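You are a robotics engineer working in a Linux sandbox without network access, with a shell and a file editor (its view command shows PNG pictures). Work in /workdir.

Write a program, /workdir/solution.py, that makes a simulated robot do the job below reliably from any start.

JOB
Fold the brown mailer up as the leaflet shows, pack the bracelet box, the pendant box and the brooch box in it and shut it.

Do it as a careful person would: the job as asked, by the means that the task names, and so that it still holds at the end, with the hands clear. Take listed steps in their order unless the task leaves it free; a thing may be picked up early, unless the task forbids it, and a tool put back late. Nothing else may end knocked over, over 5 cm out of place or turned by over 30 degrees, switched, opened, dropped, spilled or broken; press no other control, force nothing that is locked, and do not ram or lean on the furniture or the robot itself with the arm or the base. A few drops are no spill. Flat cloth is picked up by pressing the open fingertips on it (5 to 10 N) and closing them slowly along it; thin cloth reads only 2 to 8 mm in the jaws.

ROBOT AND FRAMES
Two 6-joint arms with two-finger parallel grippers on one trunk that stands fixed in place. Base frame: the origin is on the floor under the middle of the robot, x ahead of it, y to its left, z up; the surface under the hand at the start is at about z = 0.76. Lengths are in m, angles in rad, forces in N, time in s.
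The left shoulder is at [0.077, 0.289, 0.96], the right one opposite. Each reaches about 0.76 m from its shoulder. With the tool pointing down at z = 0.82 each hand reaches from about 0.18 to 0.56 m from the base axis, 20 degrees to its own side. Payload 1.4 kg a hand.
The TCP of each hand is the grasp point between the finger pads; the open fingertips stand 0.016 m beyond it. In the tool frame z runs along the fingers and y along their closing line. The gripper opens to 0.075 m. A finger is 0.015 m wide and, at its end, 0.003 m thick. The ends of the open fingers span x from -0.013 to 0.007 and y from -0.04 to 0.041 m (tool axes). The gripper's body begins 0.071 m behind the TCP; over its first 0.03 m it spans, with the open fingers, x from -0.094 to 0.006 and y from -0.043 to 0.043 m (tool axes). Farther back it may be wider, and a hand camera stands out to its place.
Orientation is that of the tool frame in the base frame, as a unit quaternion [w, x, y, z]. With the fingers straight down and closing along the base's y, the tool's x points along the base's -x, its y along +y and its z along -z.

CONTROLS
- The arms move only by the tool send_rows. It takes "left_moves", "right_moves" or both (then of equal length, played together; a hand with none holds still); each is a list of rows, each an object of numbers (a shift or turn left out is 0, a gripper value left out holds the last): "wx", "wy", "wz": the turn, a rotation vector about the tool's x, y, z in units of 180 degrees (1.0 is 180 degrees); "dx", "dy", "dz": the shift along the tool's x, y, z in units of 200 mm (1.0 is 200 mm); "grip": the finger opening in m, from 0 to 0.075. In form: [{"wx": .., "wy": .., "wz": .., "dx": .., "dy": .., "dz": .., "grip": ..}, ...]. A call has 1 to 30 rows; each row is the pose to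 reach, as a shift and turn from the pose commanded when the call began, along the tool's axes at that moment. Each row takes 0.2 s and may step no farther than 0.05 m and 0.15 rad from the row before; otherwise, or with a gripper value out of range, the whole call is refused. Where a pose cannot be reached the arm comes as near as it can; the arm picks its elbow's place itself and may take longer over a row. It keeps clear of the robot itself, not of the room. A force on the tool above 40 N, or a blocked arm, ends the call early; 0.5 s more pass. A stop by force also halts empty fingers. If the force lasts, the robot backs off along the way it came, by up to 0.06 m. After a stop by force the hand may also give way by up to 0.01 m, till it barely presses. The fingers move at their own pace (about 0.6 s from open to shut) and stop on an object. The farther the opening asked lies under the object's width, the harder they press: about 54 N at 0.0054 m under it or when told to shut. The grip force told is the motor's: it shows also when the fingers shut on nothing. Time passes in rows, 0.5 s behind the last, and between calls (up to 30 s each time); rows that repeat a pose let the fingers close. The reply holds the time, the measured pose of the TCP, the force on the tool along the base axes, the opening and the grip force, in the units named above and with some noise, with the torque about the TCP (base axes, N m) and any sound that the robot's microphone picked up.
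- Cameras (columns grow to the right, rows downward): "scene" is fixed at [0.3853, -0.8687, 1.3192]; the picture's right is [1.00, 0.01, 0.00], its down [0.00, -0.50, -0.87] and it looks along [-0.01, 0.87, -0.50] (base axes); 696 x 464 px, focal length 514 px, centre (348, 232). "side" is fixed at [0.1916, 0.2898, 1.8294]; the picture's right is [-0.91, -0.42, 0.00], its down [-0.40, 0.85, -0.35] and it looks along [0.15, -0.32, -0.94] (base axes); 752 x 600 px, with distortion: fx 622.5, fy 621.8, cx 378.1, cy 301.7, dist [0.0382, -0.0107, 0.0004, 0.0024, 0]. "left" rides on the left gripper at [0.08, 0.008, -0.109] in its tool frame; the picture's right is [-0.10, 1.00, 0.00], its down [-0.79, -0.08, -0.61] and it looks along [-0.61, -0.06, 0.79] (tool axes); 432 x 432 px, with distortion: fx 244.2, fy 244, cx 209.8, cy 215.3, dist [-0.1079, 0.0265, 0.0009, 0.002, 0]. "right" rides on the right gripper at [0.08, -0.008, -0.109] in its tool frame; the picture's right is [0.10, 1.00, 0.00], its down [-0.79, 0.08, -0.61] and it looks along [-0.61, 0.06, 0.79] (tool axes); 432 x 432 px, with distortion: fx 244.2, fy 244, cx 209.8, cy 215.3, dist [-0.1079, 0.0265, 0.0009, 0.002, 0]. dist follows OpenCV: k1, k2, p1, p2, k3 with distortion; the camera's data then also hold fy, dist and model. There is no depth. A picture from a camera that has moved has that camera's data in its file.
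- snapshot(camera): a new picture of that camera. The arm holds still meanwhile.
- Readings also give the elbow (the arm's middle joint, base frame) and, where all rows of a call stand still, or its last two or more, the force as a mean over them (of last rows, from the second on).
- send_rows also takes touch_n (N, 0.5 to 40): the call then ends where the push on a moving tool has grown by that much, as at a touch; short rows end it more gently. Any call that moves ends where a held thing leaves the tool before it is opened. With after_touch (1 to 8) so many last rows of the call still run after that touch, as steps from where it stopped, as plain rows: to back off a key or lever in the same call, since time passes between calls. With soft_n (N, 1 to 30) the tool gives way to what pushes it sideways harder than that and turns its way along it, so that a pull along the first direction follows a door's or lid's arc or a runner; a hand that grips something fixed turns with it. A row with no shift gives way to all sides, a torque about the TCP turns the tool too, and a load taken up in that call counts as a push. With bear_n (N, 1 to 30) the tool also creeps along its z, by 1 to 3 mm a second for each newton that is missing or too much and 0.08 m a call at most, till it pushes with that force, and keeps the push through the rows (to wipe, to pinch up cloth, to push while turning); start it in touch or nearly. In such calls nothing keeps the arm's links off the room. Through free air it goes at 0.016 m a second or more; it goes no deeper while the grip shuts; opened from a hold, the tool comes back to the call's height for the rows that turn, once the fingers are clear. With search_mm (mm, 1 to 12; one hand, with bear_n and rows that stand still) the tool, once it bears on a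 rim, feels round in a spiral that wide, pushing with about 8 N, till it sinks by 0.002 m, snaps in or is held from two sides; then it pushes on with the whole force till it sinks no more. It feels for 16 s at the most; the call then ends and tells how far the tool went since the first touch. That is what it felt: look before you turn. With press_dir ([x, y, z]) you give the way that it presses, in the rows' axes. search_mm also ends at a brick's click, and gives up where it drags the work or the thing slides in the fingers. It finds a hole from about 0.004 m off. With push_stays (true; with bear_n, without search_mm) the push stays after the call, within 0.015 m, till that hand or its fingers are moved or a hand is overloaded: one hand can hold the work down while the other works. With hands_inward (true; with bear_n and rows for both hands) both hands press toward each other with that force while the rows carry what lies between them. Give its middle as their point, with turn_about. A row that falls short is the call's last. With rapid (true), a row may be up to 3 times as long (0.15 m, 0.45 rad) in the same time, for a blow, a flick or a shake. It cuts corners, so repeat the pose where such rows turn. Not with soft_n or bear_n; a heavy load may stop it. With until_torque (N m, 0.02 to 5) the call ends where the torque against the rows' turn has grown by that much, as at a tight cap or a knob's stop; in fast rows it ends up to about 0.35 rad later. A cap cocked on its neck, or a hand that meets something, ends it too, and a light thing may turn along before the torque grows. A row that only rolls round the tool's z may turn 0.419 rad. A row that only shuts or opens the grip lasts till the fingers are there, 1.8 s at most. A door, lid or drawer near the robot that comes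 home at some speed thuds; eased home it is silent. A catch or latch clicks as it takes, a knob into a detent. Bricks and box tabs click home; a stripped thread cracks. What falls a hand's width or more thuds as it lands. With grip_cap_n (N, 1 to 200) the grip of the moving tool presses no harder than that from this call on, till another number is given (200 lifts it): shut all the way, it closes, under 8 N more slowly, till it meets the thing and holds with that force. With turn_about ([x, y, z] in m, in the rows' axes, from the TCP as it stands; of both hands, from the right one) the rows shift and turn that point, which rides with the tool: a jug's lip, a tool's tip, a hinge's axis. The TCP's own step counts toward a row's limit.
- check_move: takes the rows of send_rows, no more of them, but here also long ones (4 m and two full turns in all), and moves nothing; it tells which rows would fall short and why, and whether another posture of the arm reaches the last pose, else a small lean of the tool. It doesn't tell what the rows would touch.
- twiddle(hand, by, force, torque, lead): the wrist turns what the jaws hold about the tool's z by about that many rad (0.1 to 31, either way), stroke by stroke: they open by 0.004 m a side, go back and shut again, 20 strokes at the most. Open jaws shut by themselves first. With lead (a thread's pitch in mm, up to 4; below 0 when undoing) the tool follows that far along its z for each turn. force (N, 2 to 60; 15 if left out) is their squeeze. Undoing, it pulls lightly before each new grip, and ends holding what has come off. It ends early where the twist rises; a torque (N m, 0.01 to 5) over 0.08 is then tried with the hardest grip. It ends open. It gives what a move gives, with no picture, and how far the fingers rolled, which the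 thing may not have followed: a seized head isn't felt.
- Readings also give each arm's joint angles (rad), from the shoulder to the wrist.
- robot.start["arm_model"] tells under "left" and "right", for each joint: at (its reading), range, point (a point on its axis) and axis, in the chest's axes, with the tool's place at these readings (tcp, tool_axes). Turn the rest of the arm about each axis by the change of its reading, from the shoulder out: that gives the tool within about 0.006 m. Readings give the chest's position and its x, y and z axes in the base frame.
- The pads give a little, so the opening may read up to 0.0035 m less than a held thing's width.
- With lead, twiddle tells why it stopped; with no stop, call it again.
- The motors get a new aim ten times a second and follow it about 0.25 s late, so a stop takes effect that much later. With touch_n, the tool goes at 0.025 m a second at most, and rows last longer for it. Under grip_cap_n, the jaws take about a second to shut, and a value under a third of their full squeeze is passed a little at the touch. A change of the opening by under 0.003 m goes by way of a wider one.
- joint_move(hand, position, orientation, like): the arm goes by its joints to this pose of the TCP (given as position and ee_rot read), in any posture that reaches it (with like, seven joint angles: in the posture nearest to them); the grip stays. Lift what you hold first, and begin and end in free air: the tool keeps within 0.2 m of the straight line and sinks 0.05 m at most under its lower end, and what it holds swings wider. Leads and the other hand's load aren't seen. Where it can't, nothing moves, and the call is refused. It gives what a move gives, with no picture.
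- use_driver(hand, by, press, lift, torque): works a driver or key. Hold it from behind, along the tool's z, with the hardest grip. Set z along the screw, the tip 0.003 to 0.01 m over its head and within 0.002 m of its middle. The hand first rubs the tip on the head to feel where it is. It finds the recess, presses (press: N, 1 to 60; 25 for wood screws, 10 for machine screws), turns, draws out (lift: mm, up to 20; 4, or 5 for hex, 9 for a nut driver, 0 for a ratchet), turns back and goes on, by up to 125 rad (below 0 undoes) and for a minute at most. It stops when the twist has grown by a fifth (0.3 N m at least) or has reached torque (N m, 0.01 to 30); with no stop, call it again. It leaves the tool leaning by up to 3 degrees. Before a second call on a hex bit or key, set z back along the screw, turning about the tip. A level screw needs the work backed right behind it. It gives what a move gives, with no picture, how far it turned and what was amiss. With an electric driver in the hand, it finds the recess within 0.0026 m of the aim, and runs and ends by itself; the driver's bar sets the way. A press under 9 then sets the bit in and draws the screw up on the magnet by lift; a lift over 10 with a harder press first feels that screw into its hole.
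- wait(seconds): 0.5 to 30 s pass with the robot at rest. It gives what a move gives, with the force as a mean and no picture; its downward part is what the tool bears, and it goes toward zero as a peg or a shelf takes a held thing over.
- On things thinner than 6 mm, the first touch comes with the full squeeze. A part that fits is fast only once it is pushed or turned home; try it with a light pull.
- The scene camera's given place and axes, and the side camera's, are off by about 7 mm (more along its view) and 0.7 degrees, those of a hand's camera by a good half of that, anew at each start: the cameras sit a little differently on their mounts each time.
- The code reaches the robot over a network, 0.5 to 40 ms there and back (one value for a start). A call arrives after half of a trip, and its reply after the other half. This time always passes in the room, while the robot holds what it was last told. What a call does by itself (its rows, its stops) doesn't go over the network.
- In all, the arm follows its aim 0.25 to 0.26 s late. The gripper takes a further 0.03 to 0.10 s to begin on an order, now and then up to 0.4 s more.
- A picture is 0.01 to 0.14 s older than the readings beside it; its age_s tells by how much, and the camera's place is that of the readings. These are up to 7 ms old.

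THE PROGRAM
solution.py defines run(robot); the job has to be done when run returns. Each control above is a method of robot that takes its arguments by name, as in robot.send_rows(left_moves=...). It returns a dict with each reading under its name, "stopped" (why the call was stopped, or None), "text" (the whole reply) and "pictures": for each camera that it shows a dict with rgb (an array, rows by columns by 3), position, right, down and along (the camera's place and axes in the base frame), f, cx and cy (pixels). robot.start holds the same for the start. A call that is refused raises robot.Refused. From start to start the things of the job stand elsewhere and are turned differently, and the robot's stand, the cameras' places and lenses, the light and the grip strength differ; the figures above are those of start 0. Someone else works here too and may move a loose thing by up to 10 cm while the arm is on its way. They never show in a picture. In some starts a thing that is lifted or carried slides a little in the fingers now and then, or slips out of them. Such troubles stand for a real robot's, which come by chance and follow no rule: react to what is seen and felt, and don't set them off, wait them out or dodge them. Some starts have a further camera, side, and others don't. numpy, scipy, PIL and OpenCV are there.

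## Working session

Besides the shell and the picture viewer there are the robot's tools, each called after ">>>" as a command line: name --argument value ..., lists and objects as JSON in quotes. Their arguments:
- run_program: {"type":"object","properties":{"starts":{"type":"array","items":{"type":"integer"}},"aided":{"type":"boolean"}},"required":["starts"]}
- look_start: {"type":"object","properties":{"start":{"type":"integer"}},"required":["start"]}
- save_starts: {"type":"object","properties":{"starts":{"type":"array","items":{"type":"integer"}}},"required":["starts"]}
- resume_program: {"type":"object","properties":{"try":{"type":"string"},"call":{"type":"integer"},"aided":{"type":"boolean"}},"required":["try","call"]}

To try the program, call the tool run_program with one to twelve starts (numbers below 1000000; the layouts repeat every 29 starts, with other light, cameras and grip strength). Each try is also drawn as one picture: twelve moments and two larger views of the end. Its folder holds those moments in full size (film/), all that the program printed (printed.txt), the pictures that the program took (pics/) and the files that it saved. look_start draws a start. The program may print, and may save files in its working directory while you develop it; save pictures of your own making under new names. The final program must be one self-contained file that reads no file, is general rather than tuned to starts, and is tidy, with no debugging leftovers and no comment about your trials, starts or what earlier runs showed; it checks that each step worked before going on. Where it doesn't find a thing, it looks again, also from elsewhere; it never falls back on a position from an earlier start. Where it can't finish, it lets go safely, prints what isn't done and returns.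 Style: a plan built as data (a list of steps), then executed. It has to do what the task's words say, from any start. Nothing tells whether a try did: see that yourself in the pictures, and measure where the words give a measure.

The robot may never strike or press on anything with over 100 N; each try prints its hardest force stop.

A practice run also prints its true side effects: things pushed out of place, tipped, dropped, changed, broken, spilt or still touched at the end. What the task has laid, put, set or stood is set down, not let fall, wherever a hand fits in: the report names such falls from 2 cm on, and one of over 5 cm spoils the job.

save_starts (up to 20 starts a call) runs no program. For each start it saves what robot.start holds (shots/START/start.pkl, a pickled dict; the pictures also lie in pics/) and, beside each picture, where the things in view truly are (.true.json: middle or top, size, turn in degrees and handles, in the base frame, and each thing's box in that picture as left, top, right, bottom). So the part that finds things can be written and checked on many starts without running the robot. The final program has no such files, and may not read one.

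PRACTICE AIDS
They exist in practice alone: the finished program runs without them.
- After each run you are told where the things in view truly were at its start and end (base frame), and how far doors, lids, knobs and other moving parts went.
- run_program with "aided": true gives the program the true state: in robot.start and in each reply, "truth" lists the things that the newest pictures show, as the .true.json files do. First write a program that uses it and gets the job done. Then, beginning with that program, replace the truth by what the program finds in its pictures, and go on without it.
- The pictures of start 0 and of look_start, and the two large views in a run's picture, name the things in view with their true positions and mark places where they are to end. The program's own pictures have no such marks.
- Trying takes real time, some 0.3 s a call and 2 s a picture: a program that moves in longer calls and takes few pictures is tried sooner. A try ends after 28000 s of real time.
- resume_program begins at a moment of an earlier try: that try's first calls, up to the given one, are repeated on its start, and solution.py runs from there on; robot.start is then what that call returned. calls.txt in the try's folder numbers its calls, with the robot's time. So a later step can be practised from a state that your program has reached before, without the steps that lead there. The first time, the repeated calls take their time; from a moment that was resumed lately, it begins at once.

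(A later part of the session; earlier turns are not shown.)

View /workdir/runs/003_start3/film.png

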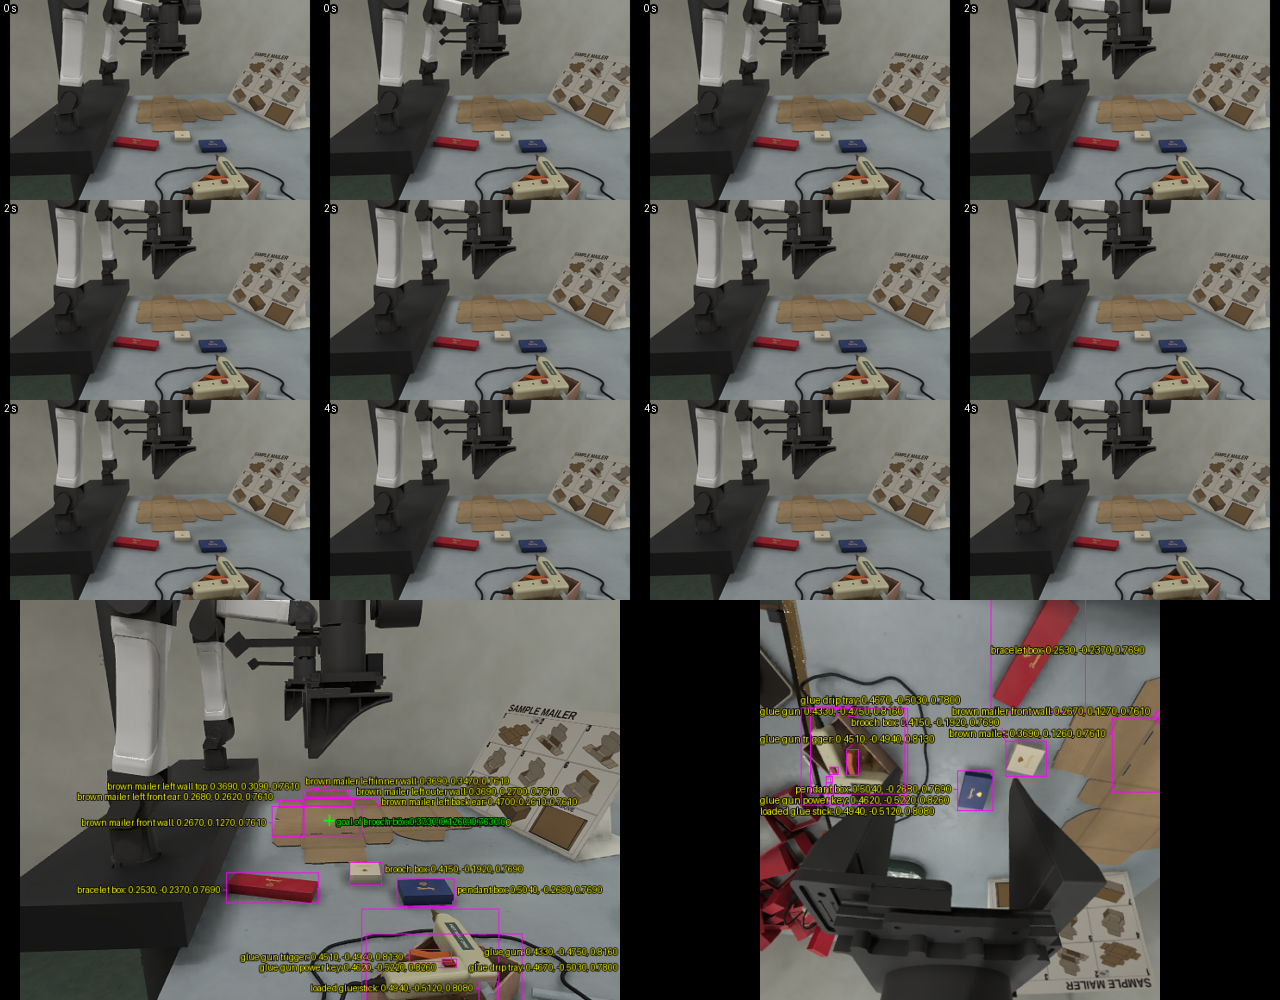

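```bash
mkdir -p /workdir/dev && cd /workdir/dev && cat > common.py <<'EOF'
import pickle, json, glob, numpy as np, cv2
def load(s):
    d=pickle.load(open(f'/workdir/shots/{s}/start.pkl','rb'))
    T={}
    for f in glob.glob(f'/workdir/shots/{s}/pics/*.true.json'):
        for t in json.load(open(f))['things']: T[t['name']]=t
    return d,T
def true_pose(T):
    """mailer x,y,heading from all listed parts"""
    c=np.array(T['brown mailer']['centre'][:2]); th=np.radians(T['brown mailer']['yaw']+90)
    return c[0],c[1],th
def proj(p,X):
    R=np.array([p['right'],p['down'],p['along']]); Y=(X-np.array(p['position']))@R.T
    x=Y[...,0]/Y[...,2]; y=Y[...,1]/Y[...,2]
    k=p.get('dist',np.zeros(5)); r=x*x+y*y; a=1+k[0]*r+k[1]*r*r+k[4]*r**3
    xd=x*a+2*k[2]*x*y+k[3]*(r+2*x*x); yd=y*a+k[2]*(r+2*y*y)+2*k[3]*x*y
    return np.stack([p['f']*xd+p['cx'],p.get('fy',p['f'])*yd+p['cy']],-1)
def loadpic(path):
    p=json.load(open(path.replace('.png','.json')))
    p={k:(np.array(v) if isinstance(v,list) else v) for k,v in p.items()}
    p['rgb']=cv2.imread(path)[:,:,::-1].copy(); return p
EOF
python3 -c "
from common import *
from collections import defaultdict
acc=defaultdict(list)
S=[load(s) for s in range(29)]
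poses=[true_pose(T) for d,T in S]
for it in range(4):
    acc=defaultdict(list)
    for (d,T),(x,y,th) in zip(S,poses):
        R=np.array([[np.cos(th),-np.sin(th)],[np.sin(th),np.cos(th)]])
        for n,t in T.items():
            if n.startswith('brown'):
                for k in ('centre','pivot','top','handles'):
                    if k in t: acc[n,k].append((np.array(t[k]).ravel()[:2]-[x,y])@R)
    M={k:np.mean(v,0) for k,v in acc.items()}
    poses=[]
    for d,T in S:
        A=[];B=[]
        for (n,k),m in M.items():
            if n in T and k in T[n]: A.append(m);B.append(np.array(T[n][k]).ravel()[:2])
        A=np.array(A);B=np.array(B);a=A-A.mean(0);b=B-B.mean(0)
        th=np.arctan2((a[:,0]*b[:,1]-a[:,1]*b[:,0]).sum(),(a*b).sum())
        R=np.array([[np.cos(th),-np.sin(th)],[np.sin(th),np.cos(th)]])
        poses.append((*(B.mean(0)-R@A.mean(0)),th))
for k in sorted(M): print(k,np.round(M[k]*1000,1),len(acc[k]),np.round(np.std(acc[k],0)*1000,1))
np.save('poses.npy',poses)
ims=[]
for s in (3,2):
    d,T=S[s];x,y,th=poses[s];R=np.array([[np.cos(th),-np.sin(th)],[np.sin(th),np.cos(th)]])
    U,V=np.meshgrid(np.arange(-160,360,0.5),np.arange(280,-280,-0.5))
    P=np.stack([U,V],-1)/1000@R.T+[x,y]; P=np.dstack([P,np.full(U.shape,0.763)])
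    uv=proj(d['pictures']['side'],P).astype('f4')
    ims.append(cv2.remap(d['pictures']['side']['rgb'],uv[...,0],uv[...,1],cv2.INTER_CUBIC))
cv2.imwrite('../tmp/a.png',np.hstack(ims)[:,:,::-1])
"
```

```text
('brown mailer', 'centre') [0.1 0. ] 29 [0.2 0.3]
('brown mailer back wall', 'centre') [102.2   0.2] 29 [0.2 0.3]
('brown mailer back wall', 'pivot') [66.5  0.2] 29 [0.3 0.3]
('brown mailer front wall', 'centre') [-101.8   -0.2] 29 [0.3 0.3]
('brown mailer front wall', 'pivot') [-66.5  -0.2] 29 [0.3 0.3]
('brown mailer inside', 'top') [4.1 0.1] 29 [0.3 0.3]
('brown mailer left back ear', 'centre') [100.5 135.2] 19 [0.3 0.3]
('brown mailer left back ear', 'handles') [ 96.3 159.6] 19 [0.3 0.3]
('brown mailer left back ear', 'pivot') [102.5 105.2] 19 [0.3 0.3]
('brown mailer left front ear', 'centre') [-101.   134.8] 26 [0.3 0.3]
('brown mailer left front ear', 'handles') [-97.2 159.1] 26 [0.2 0.3]
('brown mailer left front ear', 'pivot') [-103.   104.7] 26 [0.3 0.3]
('brown mailer left inner wall', 'centre') [ -0.6 221.3] 8 [0.4 0.2]
('brown mailer left inner wall', 'handles') [ -0.5 248.3] 8 [0.3 0.1]
('brown mailer left inner wall', 'pivot') [ -0.5 186.1] 8 [0.2 0.3]
('brown mailer left outer wall', 'centre') [ -0.3 144. ] 27 [0.3 0.3]
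('brown mailer left outer wall', 'pivot') [ -0.3 108.3] 27 [0.3 0.3]
('brown mailer left wall top', 'centre') [ -0.4 182.9] 24 [0.2 0.3]
('brown mailer left wall top', 'pivot') [ -0.3 179.3] 24 [0.3 0.3]
('brown mailer lid', 'centre') [202.2   0.3] 2 [0.1 0.2]
('brown mailer lid', 'pivot') [137.2   0.3] 2 [0.  0.4]
('brown mailer right back ear', 'centre') [ 101.1 -134.8] 24 [0.3 0.2]
('brown mailer right back ear', 'handles') [  96.9 -159.2] 24 [0.2 0.3]
('brown mailer right back ear', 'pivot') [ 102.9 -104.7] 24 [0.3 0.3]
('brown mailer right front ear', 'centre') [-100.4 -135.2] 29 [0.3 0.3]
('brown mailer right front ear', 'handles') [ -96.4 -159.6] 29 [0.3 0.3]
('brown mailer right front ear', 'pivot') [-102.5 -105.1] 29 [0.3 0.3]
('brown mailer right inner wall', 'centre') [   0.5 -221.1] 25 [0.3 0.3]
('brown mailer right inner wall', 'handles') [   0.5 -248.4] 25 [0.2 0.2]
('brown mailer right inner wall', 'pivot') [   0.4 -186.1] 25 [0.2 0.3]
('brown mailer right lid wing', 'centre') [ 203.8 -123.4] 2 [0.3 0. ]
('brown mailer right lid wing', 'handles') [ 217.2 -150.4] 2 [0.4 0.2]
('brown mailer right lid wing', 'pivot') [201.1 -96.3] 2 [0.1 0.2]
('brown mailer right outer wall', 'centre') [   0.3 -144. ] 29 [0.3 0.3]
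('brown mailer right outer wall', 'pivot') [   0.2 -108.3] 29 [0.3 0.3]
('brown mailer right wall top', 'centre') [   0.4 -182.9] 28 [0.3 0.3]
('brown mailer right wall top', 'pivot') [   0.4 -179.3] 28 [0.3 0.3]
```

View /workdir/tmp/a.png

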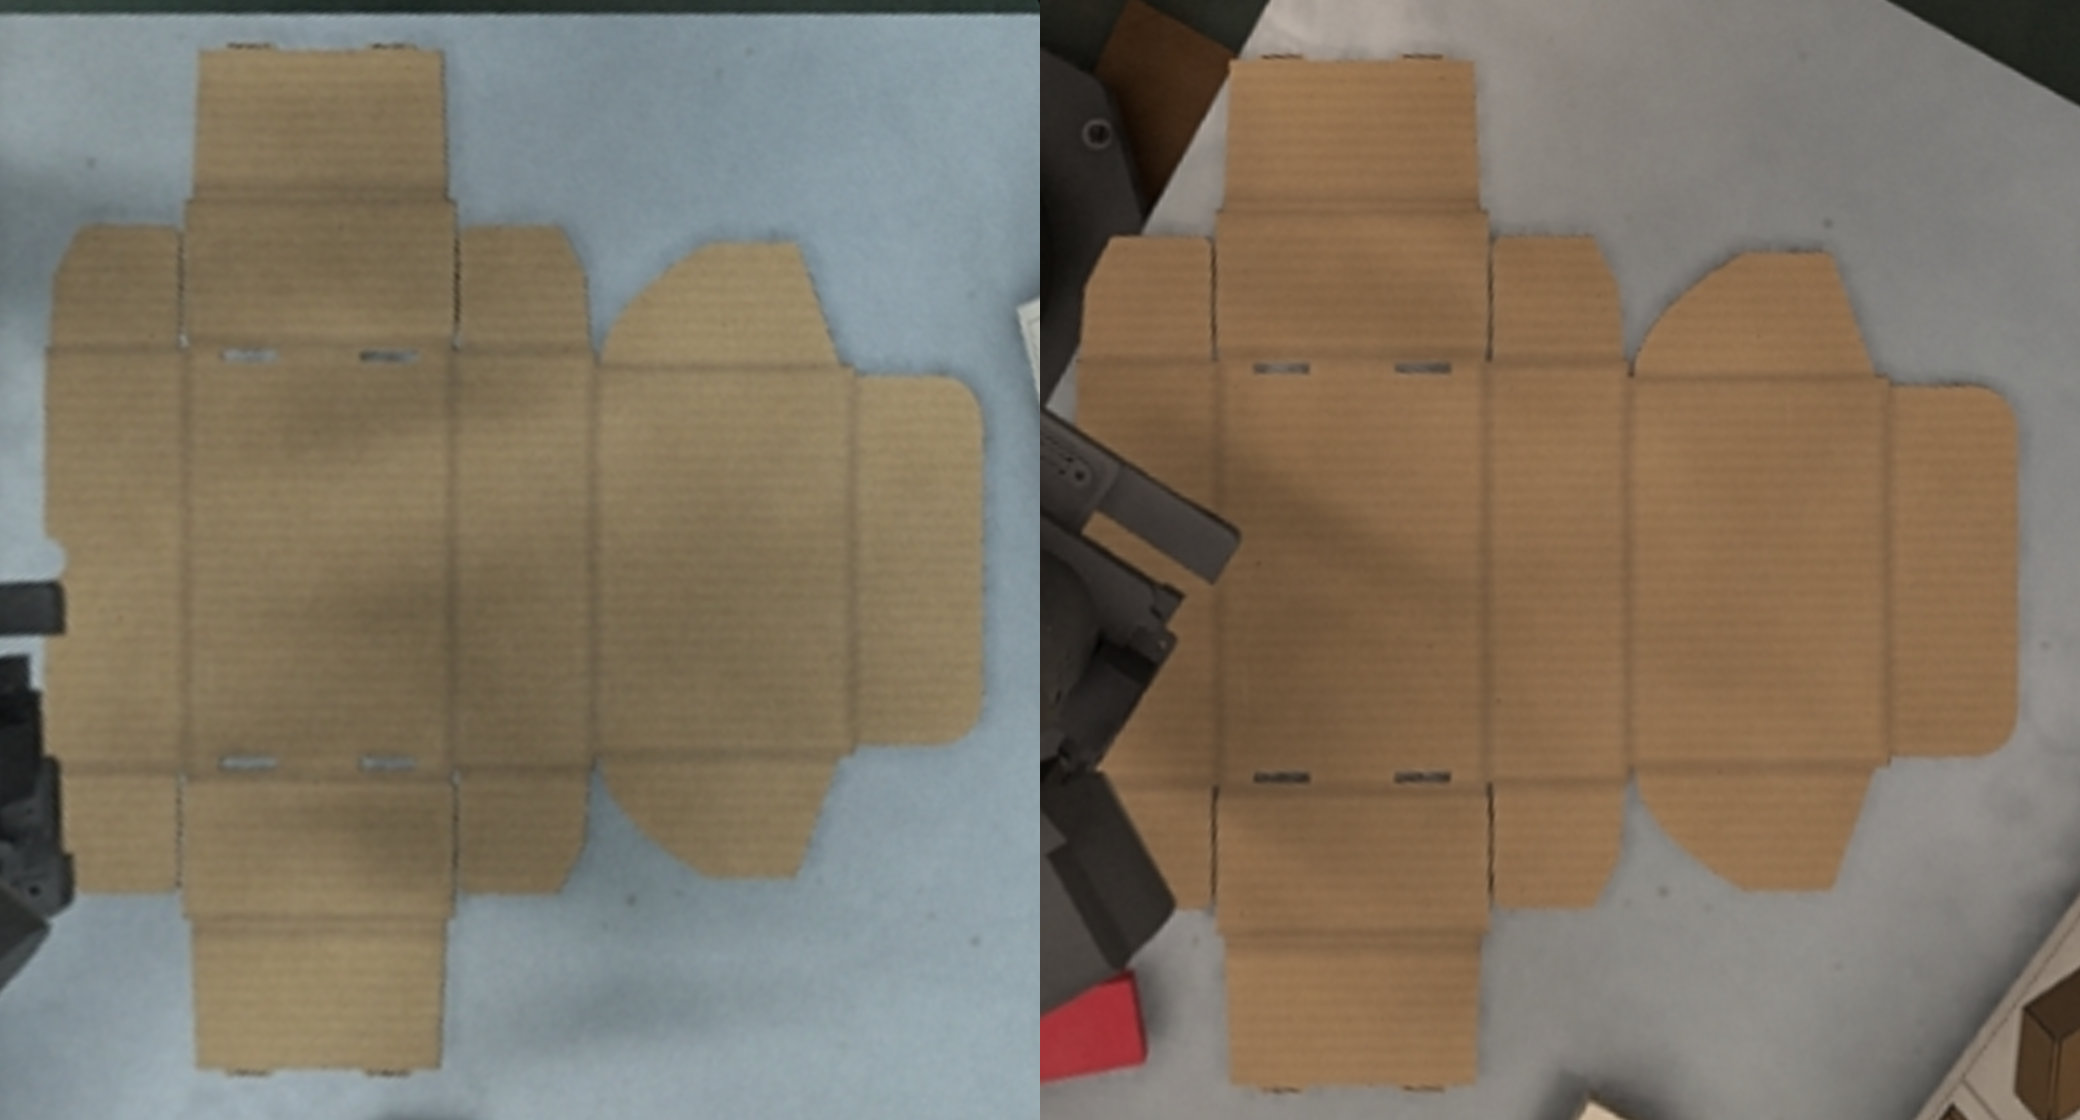

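>>> save_starts --starts '[29,44,58,100,257,1003,5004,77777,123456,900001]'

```text
shots/29: start.pkl, pics/000_scene.true.json, pics/000_right.true.json, pics/000_left.true.json, pics/000_side.true.json
shots/44: start.pkl, pics/000_scene.true.json, pics/000_right.true.json, pics/000_left.true.json, pics/000_side.true.json
shots/58: start.pkl, pics/000_scene.true.json, pics/000_right.true.json, pics/000_left.true.json, pics/000_side.true.json
shots/100: start.pkl, pics/000_scene.true.json, pics/000_right.true.json, pics/000_left.true.json, pics/000_side.true.json
shots/257: start.pkl, pics/000_scene.true.json, pics/000_right.true.json, pics/000_left.true.json, pics/000_side.true.json
shots/1003: start.pkl, pics/000_scene.true.json, pics/000_right.true.json, pics/000_left.true.json, pics/000_side.true.json
shots/5004: start.pkl, pics/000_scene.true.json, pics/000_right.true.json, pics/000_left.true.json, pics/000_side.true.json
shots/77777: start.pkl, pics/000_scene.true.json, pics/000_right.true.json, pics/000_left.true.json, pics/000_side.true.json
shots/123456: start.pkl, pics/000_scene.true.json, pics/000_right.true.json, pics/000_left.true.json, pics/000_side.true.json
shots/900001: start.pkl, pics/000_scene.true.json, pics/000_right.true.json, pics/000_left.true.json, pics/000_side.true.json
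```

```bash
cd /workdir/dev && python3 -c "
from common import *
from scipy.spatial.transform import Rotation as Ro
np.set_printoptions(precision=4,suppress=True,linewidth=150)
for s in (0,3,7,15):
  d,T=load(s)
  for h in ('left','right'):
    m=d['arm_model'][h]
    q=np.array([0,0,0,np.pi/2,0,np.pi/2,0])
    R=np.eye(3);p=np.zeros(3);pts=[];ax=[]
    for j in range(7):
        a=np.array(m['axis'][j]);c=np.array(m['point'][j])
        pts.append(R@c+p);ax.append(R@a)
        Rj=Ro.from_rotvec(a*(q[j]-m['at'][j])).as_matrix()
        p=p+R@(c-Rj@c);R=R@Rj
    print(s,h,np.array(pts).ravel(),R@m['tcp']+p)
    if s==0: print(np.array(ax),(R@np.array(m['tool_axes']).T))
    print('   ',np.array(m['tcp'])+d['chest position']-d[h+'_position'],d[h+'_ee_rot'])
for s in (29,58,44,15):
  d,T=load(s); print(s,T['brown mailer'],T['brooch box']['centre'],d['pictures']['scene']['position'],d['pictures']['side']['position'],d['left_position'])
"
```

```text
0 left [ 0.06    0.3    -0.0409  0.0801  0.3     0.      0.0801  0.3     0.      0.0801  0.3     0.264   0.325   0.3     0.324   0.399   0.3     0.3635
  0.4343  0.3     0.324 ] [0.5653 0.3    0.2799]
[[ 0.      0.     -1.    ]
 [-0.      1.      0.    ]
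 [ 0.      0.      0.    ]
 [-0.      1.     -0.    ]
 [-0.      1.     -0.    ]
 [ 0.0001  0.      1.    ]
 [-1.     -0.0001  0.    ]] [[-0.     -0.0001  1.    ]
 [-0.0001  1.      0.0001]
 [-1.     -0.0001 -0.    ]]
    [ 0.0002  0.0001 -0.0001] [0.002, 0.002, 1.0, 0.0]
0 right [ 0.06   -0.3    -0.0409  0.08   -0.3     0.      0.08   -0.3     0.      0.08   -0.3     0.264   0.325  -0.3     0.3239  0.399  -0.3     0.3634
  0.4343 -0.3     0.3239] [ 0.5653 -0.3     0.2799]
[[ 0.      0.      1.    ]
 [-0.      1.      0.    ]
 [ 0.      0.      0.    ]
 [-0.      1.      0.    ]
 [-0.      1.      0.    ]
 [ 0.     -0.     -1.    ]
 [ 1.      0.      0.0001]] [[ 0.      0.0001  1.    ]
 [-0.0001  1.      0.    ]
 [-1.     -0.0001  0.0001]]
    [ 0.0003 -0.0002  0.    ] [0.001, -0.001, 1.0, 0.003]
3 left [ 0.06    0.3    -0.0409  0.08    0.2999  0.      0.08    0.2999  0.      0.08    0.3     0.264   0.3249  0.2999  0.324   0.3989  0.2999  0.3635
  0.4342  0.3     0.324 ] [0.5652 0.3    0.2801]
    [0.0001 0.     0.0001] [0.0, 0.002, 1.0, -0.004]
3 right [ 0.06   -0.3    -0.0409  0.08   -0.3     0.      0.08   -0.3     0.      0.08   -0.3     0.264   0.325  -0.3     0.324   0.399  -0.3     0.3635
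  0.4343 -0.3     0.324 ] [ 0.5652 -0.3     0.2801]
    [0.     0.0002 0.0001] [0.001, -0.001, 1.0, 0.002]
7 left [ 0.06    0.3    -0.0409  0.08    0.3     0.      0.08    0.3     0.      0.08    0.3     0.264   0.325   0.3     0.3241  0.399   0.3     0.3636
  0.4343  0.3     0.3241] [0.5653 0.3    0.2801]
    [ 0.     -0.0002  0.    ] [0.002, 0.002, 1.0, 0.0]
7 right [ 0.06   -0.3    -0.0409  0.08   -0.3     0.      0.08   -0.3     0.      0.08   -0.3     0.264   0.325  -0.3     0.324   0.399  -0.3     0.3635
  0.4343 -0.3     0.324 ] [ 0.5652 -0.3     0.28  ]
    [ 0.0002  0.0001 -0.0001] [-0.002, 0.002, 1.0, -0.004]
15 left [ 0.06    0.3    -0.0409  0.08    0.2999  0.      0.08    0.2999  0.      0.08    0.2999  0.264   0.325   0.2999  0.324   0.3991  0.3     0.3634
  0.4343  0.3     0.3239] [0.5654 0.3    0.28  ]
    [0.0003 0.0001 0.    ] [0.0, 0.002, 1.0, 0.002]
15 right [ 0.06   -0.3    -0.0409  0.08   -0.3     0.      0.08   -0.3     0.      0.08   -0.2999  0.264   0.325  -0.3     0.324   0.399  -0.3     0.3634
  0.4342 -0.3001  0.3239] [ 0.5653 -0.3     0.2799]
    [-0.0002  0.0001 -0.0001] [-0.002, 0.001, 1.0, -0.004]
29 {'name': 'brown mailer', 'centre': [0.397, 0.096, 0.761], 'size': [0.216, 0.133, 0.003], 'yaw': -93.0, 'tilt': 0, 'foot_top_z': [0.76, 0.763], 'box': [132, 115, 299, 210]} [0.523, -0.143, 0.769] [ 0.2729 -0.9113  1.1536] [0.5316 0.1949 1.8775] [0.3215, 0.0939, 0.9717]
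58 {'name': 'brown mailer', 'centre': [0.397, 0.096, 0.761], 'size': [0.216, 0.133, 0.003], 'yaw': -93.0, 'tilt': 0, 'foot_top_z': [0.76, 0.763], 'box': [168, 150, 324, 235]} [0.523, -0.143, 0.769] [ 0.2199 -0.9116  1.1016] [0.2664 0.1093 1.8818] [0.2701, 0.0456, 0.9715]
44 {'name': 'brown mailer', 'centre': [0.347, 0.391, 0.761], 'size': [0.216, 0.133, 0.003], 'yaw': -16.0, 'tilt': 0, 'foot_top_z': [0.76, 0.763], 'box': [177, 46, 310, 206]} [0.61, 0.493, 0.769] [ 0.6908 -0.7222  1.1096] [ 0.3808 -0.0442  1.9262] [0.2933, 0.3627, 1.0006]
15 {'name': 'brown mailer', 'centre': [0.347, 0.391, 0.761], 'size': [0.216, 0.133, 0.003], 'yaw': -16.0, 'tilt': 0, 'foot_top_z': [0.76, 0.763], 'box': [166, 28, 310, 206]} [0.61, 0.493, 0.769] [ 0.9984 -0.4949  1.2775] [ 0.3956 -0.0626  1.9208] [0.3136, 0.3704, 0.9716]
```

```bash
cd /workdir/dev && cat > kin.py <<'EOF'
import numpy as np, cv2
from scipy.spatial.transform import Rotation
HANDS=('left','right')
BASE={'left':np.array([0.06,0.3,0.96]),'right':np.array([0.06,-0.3,0.96])}
JP=np.array([[0,0,0],[.02,0,0],[.02,0,.264],[.265,0,.324],[.339,0,.324],[.339,0,.324]])
JA=np.array([[0,0,1.],[0,1,0],[0,1,0],[0,1,0],[0,0,1],[1,0,0]])
TCP0=np.array([[0,0,1,.5053],[0,1,0,0],[-1,0,0,.280],[0,0,0,1.]])
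QLO=np.array([-2.58,-1.535,0.035-np.pi/2,-1.535,-1.535,-2.059])
QHI=np.array([2.58,2.059,3.054-np.pi/2,1.535,1.535,2.059])
def rot(v): return cv2.Rodrigues(np.asarray(v,float))[0]
def logr(R): return Rotation.from_matrix(R).as_rotvec()
def pose(R,p):
    T=np.eye(4);T[:3,:3]=R;T[:3,3]=p;return T
def inv(T): return pose(T[:3,:3].T,-T[:3,:3].T@T[:3,3])
def about(axis,point,a):
    R=rot(np.asarray(axis)*a);return pose(R,point-R@point)
def joints_of(hand,r):
    a=np.array(r[hand+'_joint angles']);s=-1 if hand=='left' else 1
    return np.array([s*a[0],a[1],a[3]-np.pi/2,a[4],-s*(a[5]-np.pi/2),s*a[6]])
def read_pose(hand,r):
    w,x,y,z=r[hand+'_ee_rot'];return pose(Rotation.from_quat([x,y,z,w]).as_matrix(),r[hand+'_position'])
def links(hand,q):
    T=pose(np.eye(3),BASE[hand]);out=[]
    for j in range(6):
        T=T@about(JA[j],JP[j],q[j]);out.append(T)
    return out
def fk(hand,q): return links(hand,q)[-1]@TCP0
def ik(hand,T):
    """joint angles and margin to limits (negative: out of reach)"""
    x,z=T[:3,0],T[:3,2];w=T[:3,3]-.1663*z-.044*x-BASE[hand]
    q1=np.arctan2(w[1],w[0]);c,s=np.cos(q1),np.sin(q1)
    q5=np.arcsin(np.clip(-s*z[0]+c*z[1],-1,1));pitch=np.arctan2(-z[2],c*z[0]+s*z[1])
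    if pitch<-np.pi/2: pitch+=2*np.pi
    r=np.hypot(w[0],w[1])-.02-.074*np.cos(pitch);h=w[2]+.074*np.sin(pitch)
    a,b,d=.264,np.hypot(.245,.06),np.hypot(r,h)
    q2=np.arctan2(r,h)-np.arccos(np.clip((a*a+d*d-b*b)/(2*a*d),-1,1))
    q3=np.pi/2+np.arctan2(.06,.245)-np.arccos(np.clip((a*a+b*b-d*d)/(2*a*b),-1,1))
    R=(rot([0,0,q1])@rot([0,pitch,0])@rot([0,0,q5])).T@T[:3,1]
    q=np.array([q1,q2,q3,pitch-q2-q3,q5,np.arctan2(R[2],R[1])])
    return q,min((q-QLO).min(),(QHI-q).min(),(a+b-d)*10)
def tool(az,tilt=0,lean_az=0):
    """tool pointing down, -x (rack side) toward azimuth az (deg), then fingers swung by tilt toward azimuth lean_az"""
    az,tilt,la=np.radians([az,tilt,lean_az])
    R=rot([0,0,az])@np.diag([-1.,1,-1])
    return rot(np.array([np.sin(la),-np.cos(la),0])*tilt)@R
def between(A,B,t):
    return pose(A[:3,:3]@rot(logr(A[:3,:3].T@B[:3,:3])*t),A[:3,3]*(1-t)+B[:3,3]*t)
EOF
cat > rig0.py <<'EOF'
from kin import *
import pickle
class Rig:
    def __init__(s,robot):
        s.robot=robot;s.r=robot.start;s.log=[]
        s.cmd={h:read_pose(h,s.r) for h in HANDS};s.grip={h:0.075 for h in HANDS};s.truth={};s.n=0
        s.take(s.r)
    def take(s,r):
        for t in r.get('truth',[]): s.truth[t['name'].replace('brown mailer ','')]=t
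    def line(s,h,goals,v=0.1,w=0.6,start=None):
        out=[];A=s.cmd[h] if start is None else start
        for B in goals:
            n=max(1,int(np.ceil(max(np.linalg.norm(B[:3,3]-A[:3,3])/v,np.linalg.norm(logr(A[:3,:3].T@B[:3,:3]))/w)/0.2)))
            out+=[between(A,B,(i+1)/n) for i in range(n)];A=B
        return out
    def jline(s,h,B,v=0.2):
        qa=ik(h,s.cmd[h])[0];qb,m=ik(h,B);assert m>0,(h,qb,m)
        qa=np.clip(qa,QLO+.005,QHI-.005)
        for n in range(1,200):
            P=[s.cmd[h]]+[fk(h,qa+(qb-qa)*(i+1)/n) for i in range(n)]
            if all(np.linalg.norm(a[:3,3]-b[:3,3])<v*.2 and np.linalg.norm(logr(a[:3,:3].T@b[:3,:3]))<.14 for a,b in zip(P,P[1:])): return P[1:]
    def play(s,grip={},hold=0,opts={},**paths):
        s.grip.update(grip)
        for h in grip: paths.setdefault(h,[s.cmd[h]])
        for h,p in paths.items():
            m=min(ik(h,T)[1] for T in p)
            if m<0: print('!! reach',h,m)
        n=max(map(len,paths.values()))+hold
        paths={h:p+[p[-1]]*(n-len(p)) for h,p in paths.items()}
        for i in range(0,n,30):
            a={}
            for h,p in paths.items():
                I=inv(s.cmd[h]);rows=[]
                for T in p[i:i+30]:
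                    D=I@T;rows.append(dict(zip(('wx','wy','wz','dx','dy','dz','grip'),map(float,[*logr(D[:3,:3])/np.pi,*D[:3,3]/.2,s.grip[h]]))))
                a[h+'_moves']=rows;s.cmd[h]=T
            s.r=s.robot.send_rows(**a,**opts);s.n+=1
            ex={k:v for k,v in s.r.items() if not k.startswith(('left_','right_','chest','truth','pict','text','clock')) and 'allow a turn' not in k and v is not None}
            if ex: print('  **',s.n,ex)
        return s.r
    def meas(s,h): return read_pose(h,s.r)
    def say(s,tag,hands=HANDS):
        for h in hands:
            M=s.meas(h);print(s.n,tag,h,'p',np.round(M[:3,3],4),'lag',np.round((M[:3,3]-s.cmd[h][:3,3])*1000,1),'dq',np.round((ik(h,M)[0]-ik(h,s.cmd[h])[0])*1000).astype(int),'F',s.r[h+'_force'],'op',s.r[h+'_opening'])
    def snap(s,cam,tag=''):
        r=s.robot.snapshot(camera=cam);s.take(r);s.n+=1
        s.log.append(dict(cam=cam,tag=tag,n=s.n,pic=r['pictures'][cam],r={k:v for k,v in s.r.items() if k not in('pictures','truth')},truth=r.get('truth'),cmd=dict(s.cmd)))
        return r['pictures'][cam]
    def angles(s): return {k:t['now'] for k,t in s.truth.items() if 'now' in t and abs(t['now'])>0.5}, s.truth['brown mailer']['centre'], s.truth['brown mailer']['yaw'], s.truth['brown mailer']['tilt']
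    def save(s): pickle.dump(s.log,open('log.pkl','wb'))
EOF
python3 -c "
from kin import *; from common import *
d,T=load(0)
for h in HANDS:
    q=joints_of(h,d);print(q,ik(h,read_pose(h,d)),np.round(fk(h,q)-read_pose(h,d),4).max())
q=np.array([.3,.5,.1,.4,.7,-1.2]);print(ik('left',fk('left',q)))
"
cat > ../solution.py <<'EOF'
import sys; sys.path.insert(0,'/workdir/dev')
from rig0 import *
def run(robot):
    g=Rig(robot); rng=np.random.default_rng(0)
    c=np.array(g.truth['brown mailer']['centre'])
    park={'left':pose(tool(30),[0.25,0.46,0.97]),'right':pose(tool(-10),[0.3,-0.36,0.97])}
    for h in HANDS:
        x,y,z,w=Rotation.from_matrix(park[h][:3,:3]).as_quat()
        g.r=robot.joint_move(hand=h,position=list(park[h][:3,3]),orientation=[w,x,y,z]);g.cmd[h]=park[h];g.n+=1
    g.say('park')
    g.snap('scene');g.snap('side')
    for h in HANDS:
        k=0
        while k<22:
            T=pose(tool(rng.uniform(-120,120),rng.uniform(0,45),rng.uniform(-180,180)),c+[rng.uniform(-.08,.15),rng.uniform(-.18,.12),rng.uniform(.09,.2)])
            q,m=ik(h,T)
            cam=(T@[.08,0,-.109,1])[:3];d=T[:3,:3]@[-.3,0,.95];hit=cam+d*(0.76-cam[2])/d[2]
            if m<0.05 or np.linalg.norm(hit-c)>0.14 or cam[0]<0.22: continue
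            P=g.jline(h,T)
            if min(A[2,3] for A in P)<0.83: continue
            k+=1
            g.play(**{h:P},hold=2,grip={h:[0.075,0.075,0.075,0.04,0][k%5]});g.say('cal',[h]);g.snap(h,'cal')
            if k%2: g.snap('scene','cal')
        g.play(**{h:g.jline(h,park[h])})
    g.save()
EOF
```

```text
[-0.586       0.353      -0.12879633  1.344       0.00220367 -0.583     ] (array([-0.58606262,  0.35306394, -0.13056903,  1.34496451,  0.00220566,
       -0.58205895]), np.float64(0.19003549350842452)) 0.0006
[0.417      0.065      0.07820367 1.426      0.00379633 0.415     ] (array([0.41707301, 0.06337624, 0.0786581 , 1.42450757, 0.00467972,
       0.41508296]), np.float64(0.11049242836932405)) 0.0021
(array([ 0.3,  0.5,  0.1,  0.4,  0.7, -1.2]), np.float64(0.835))
```

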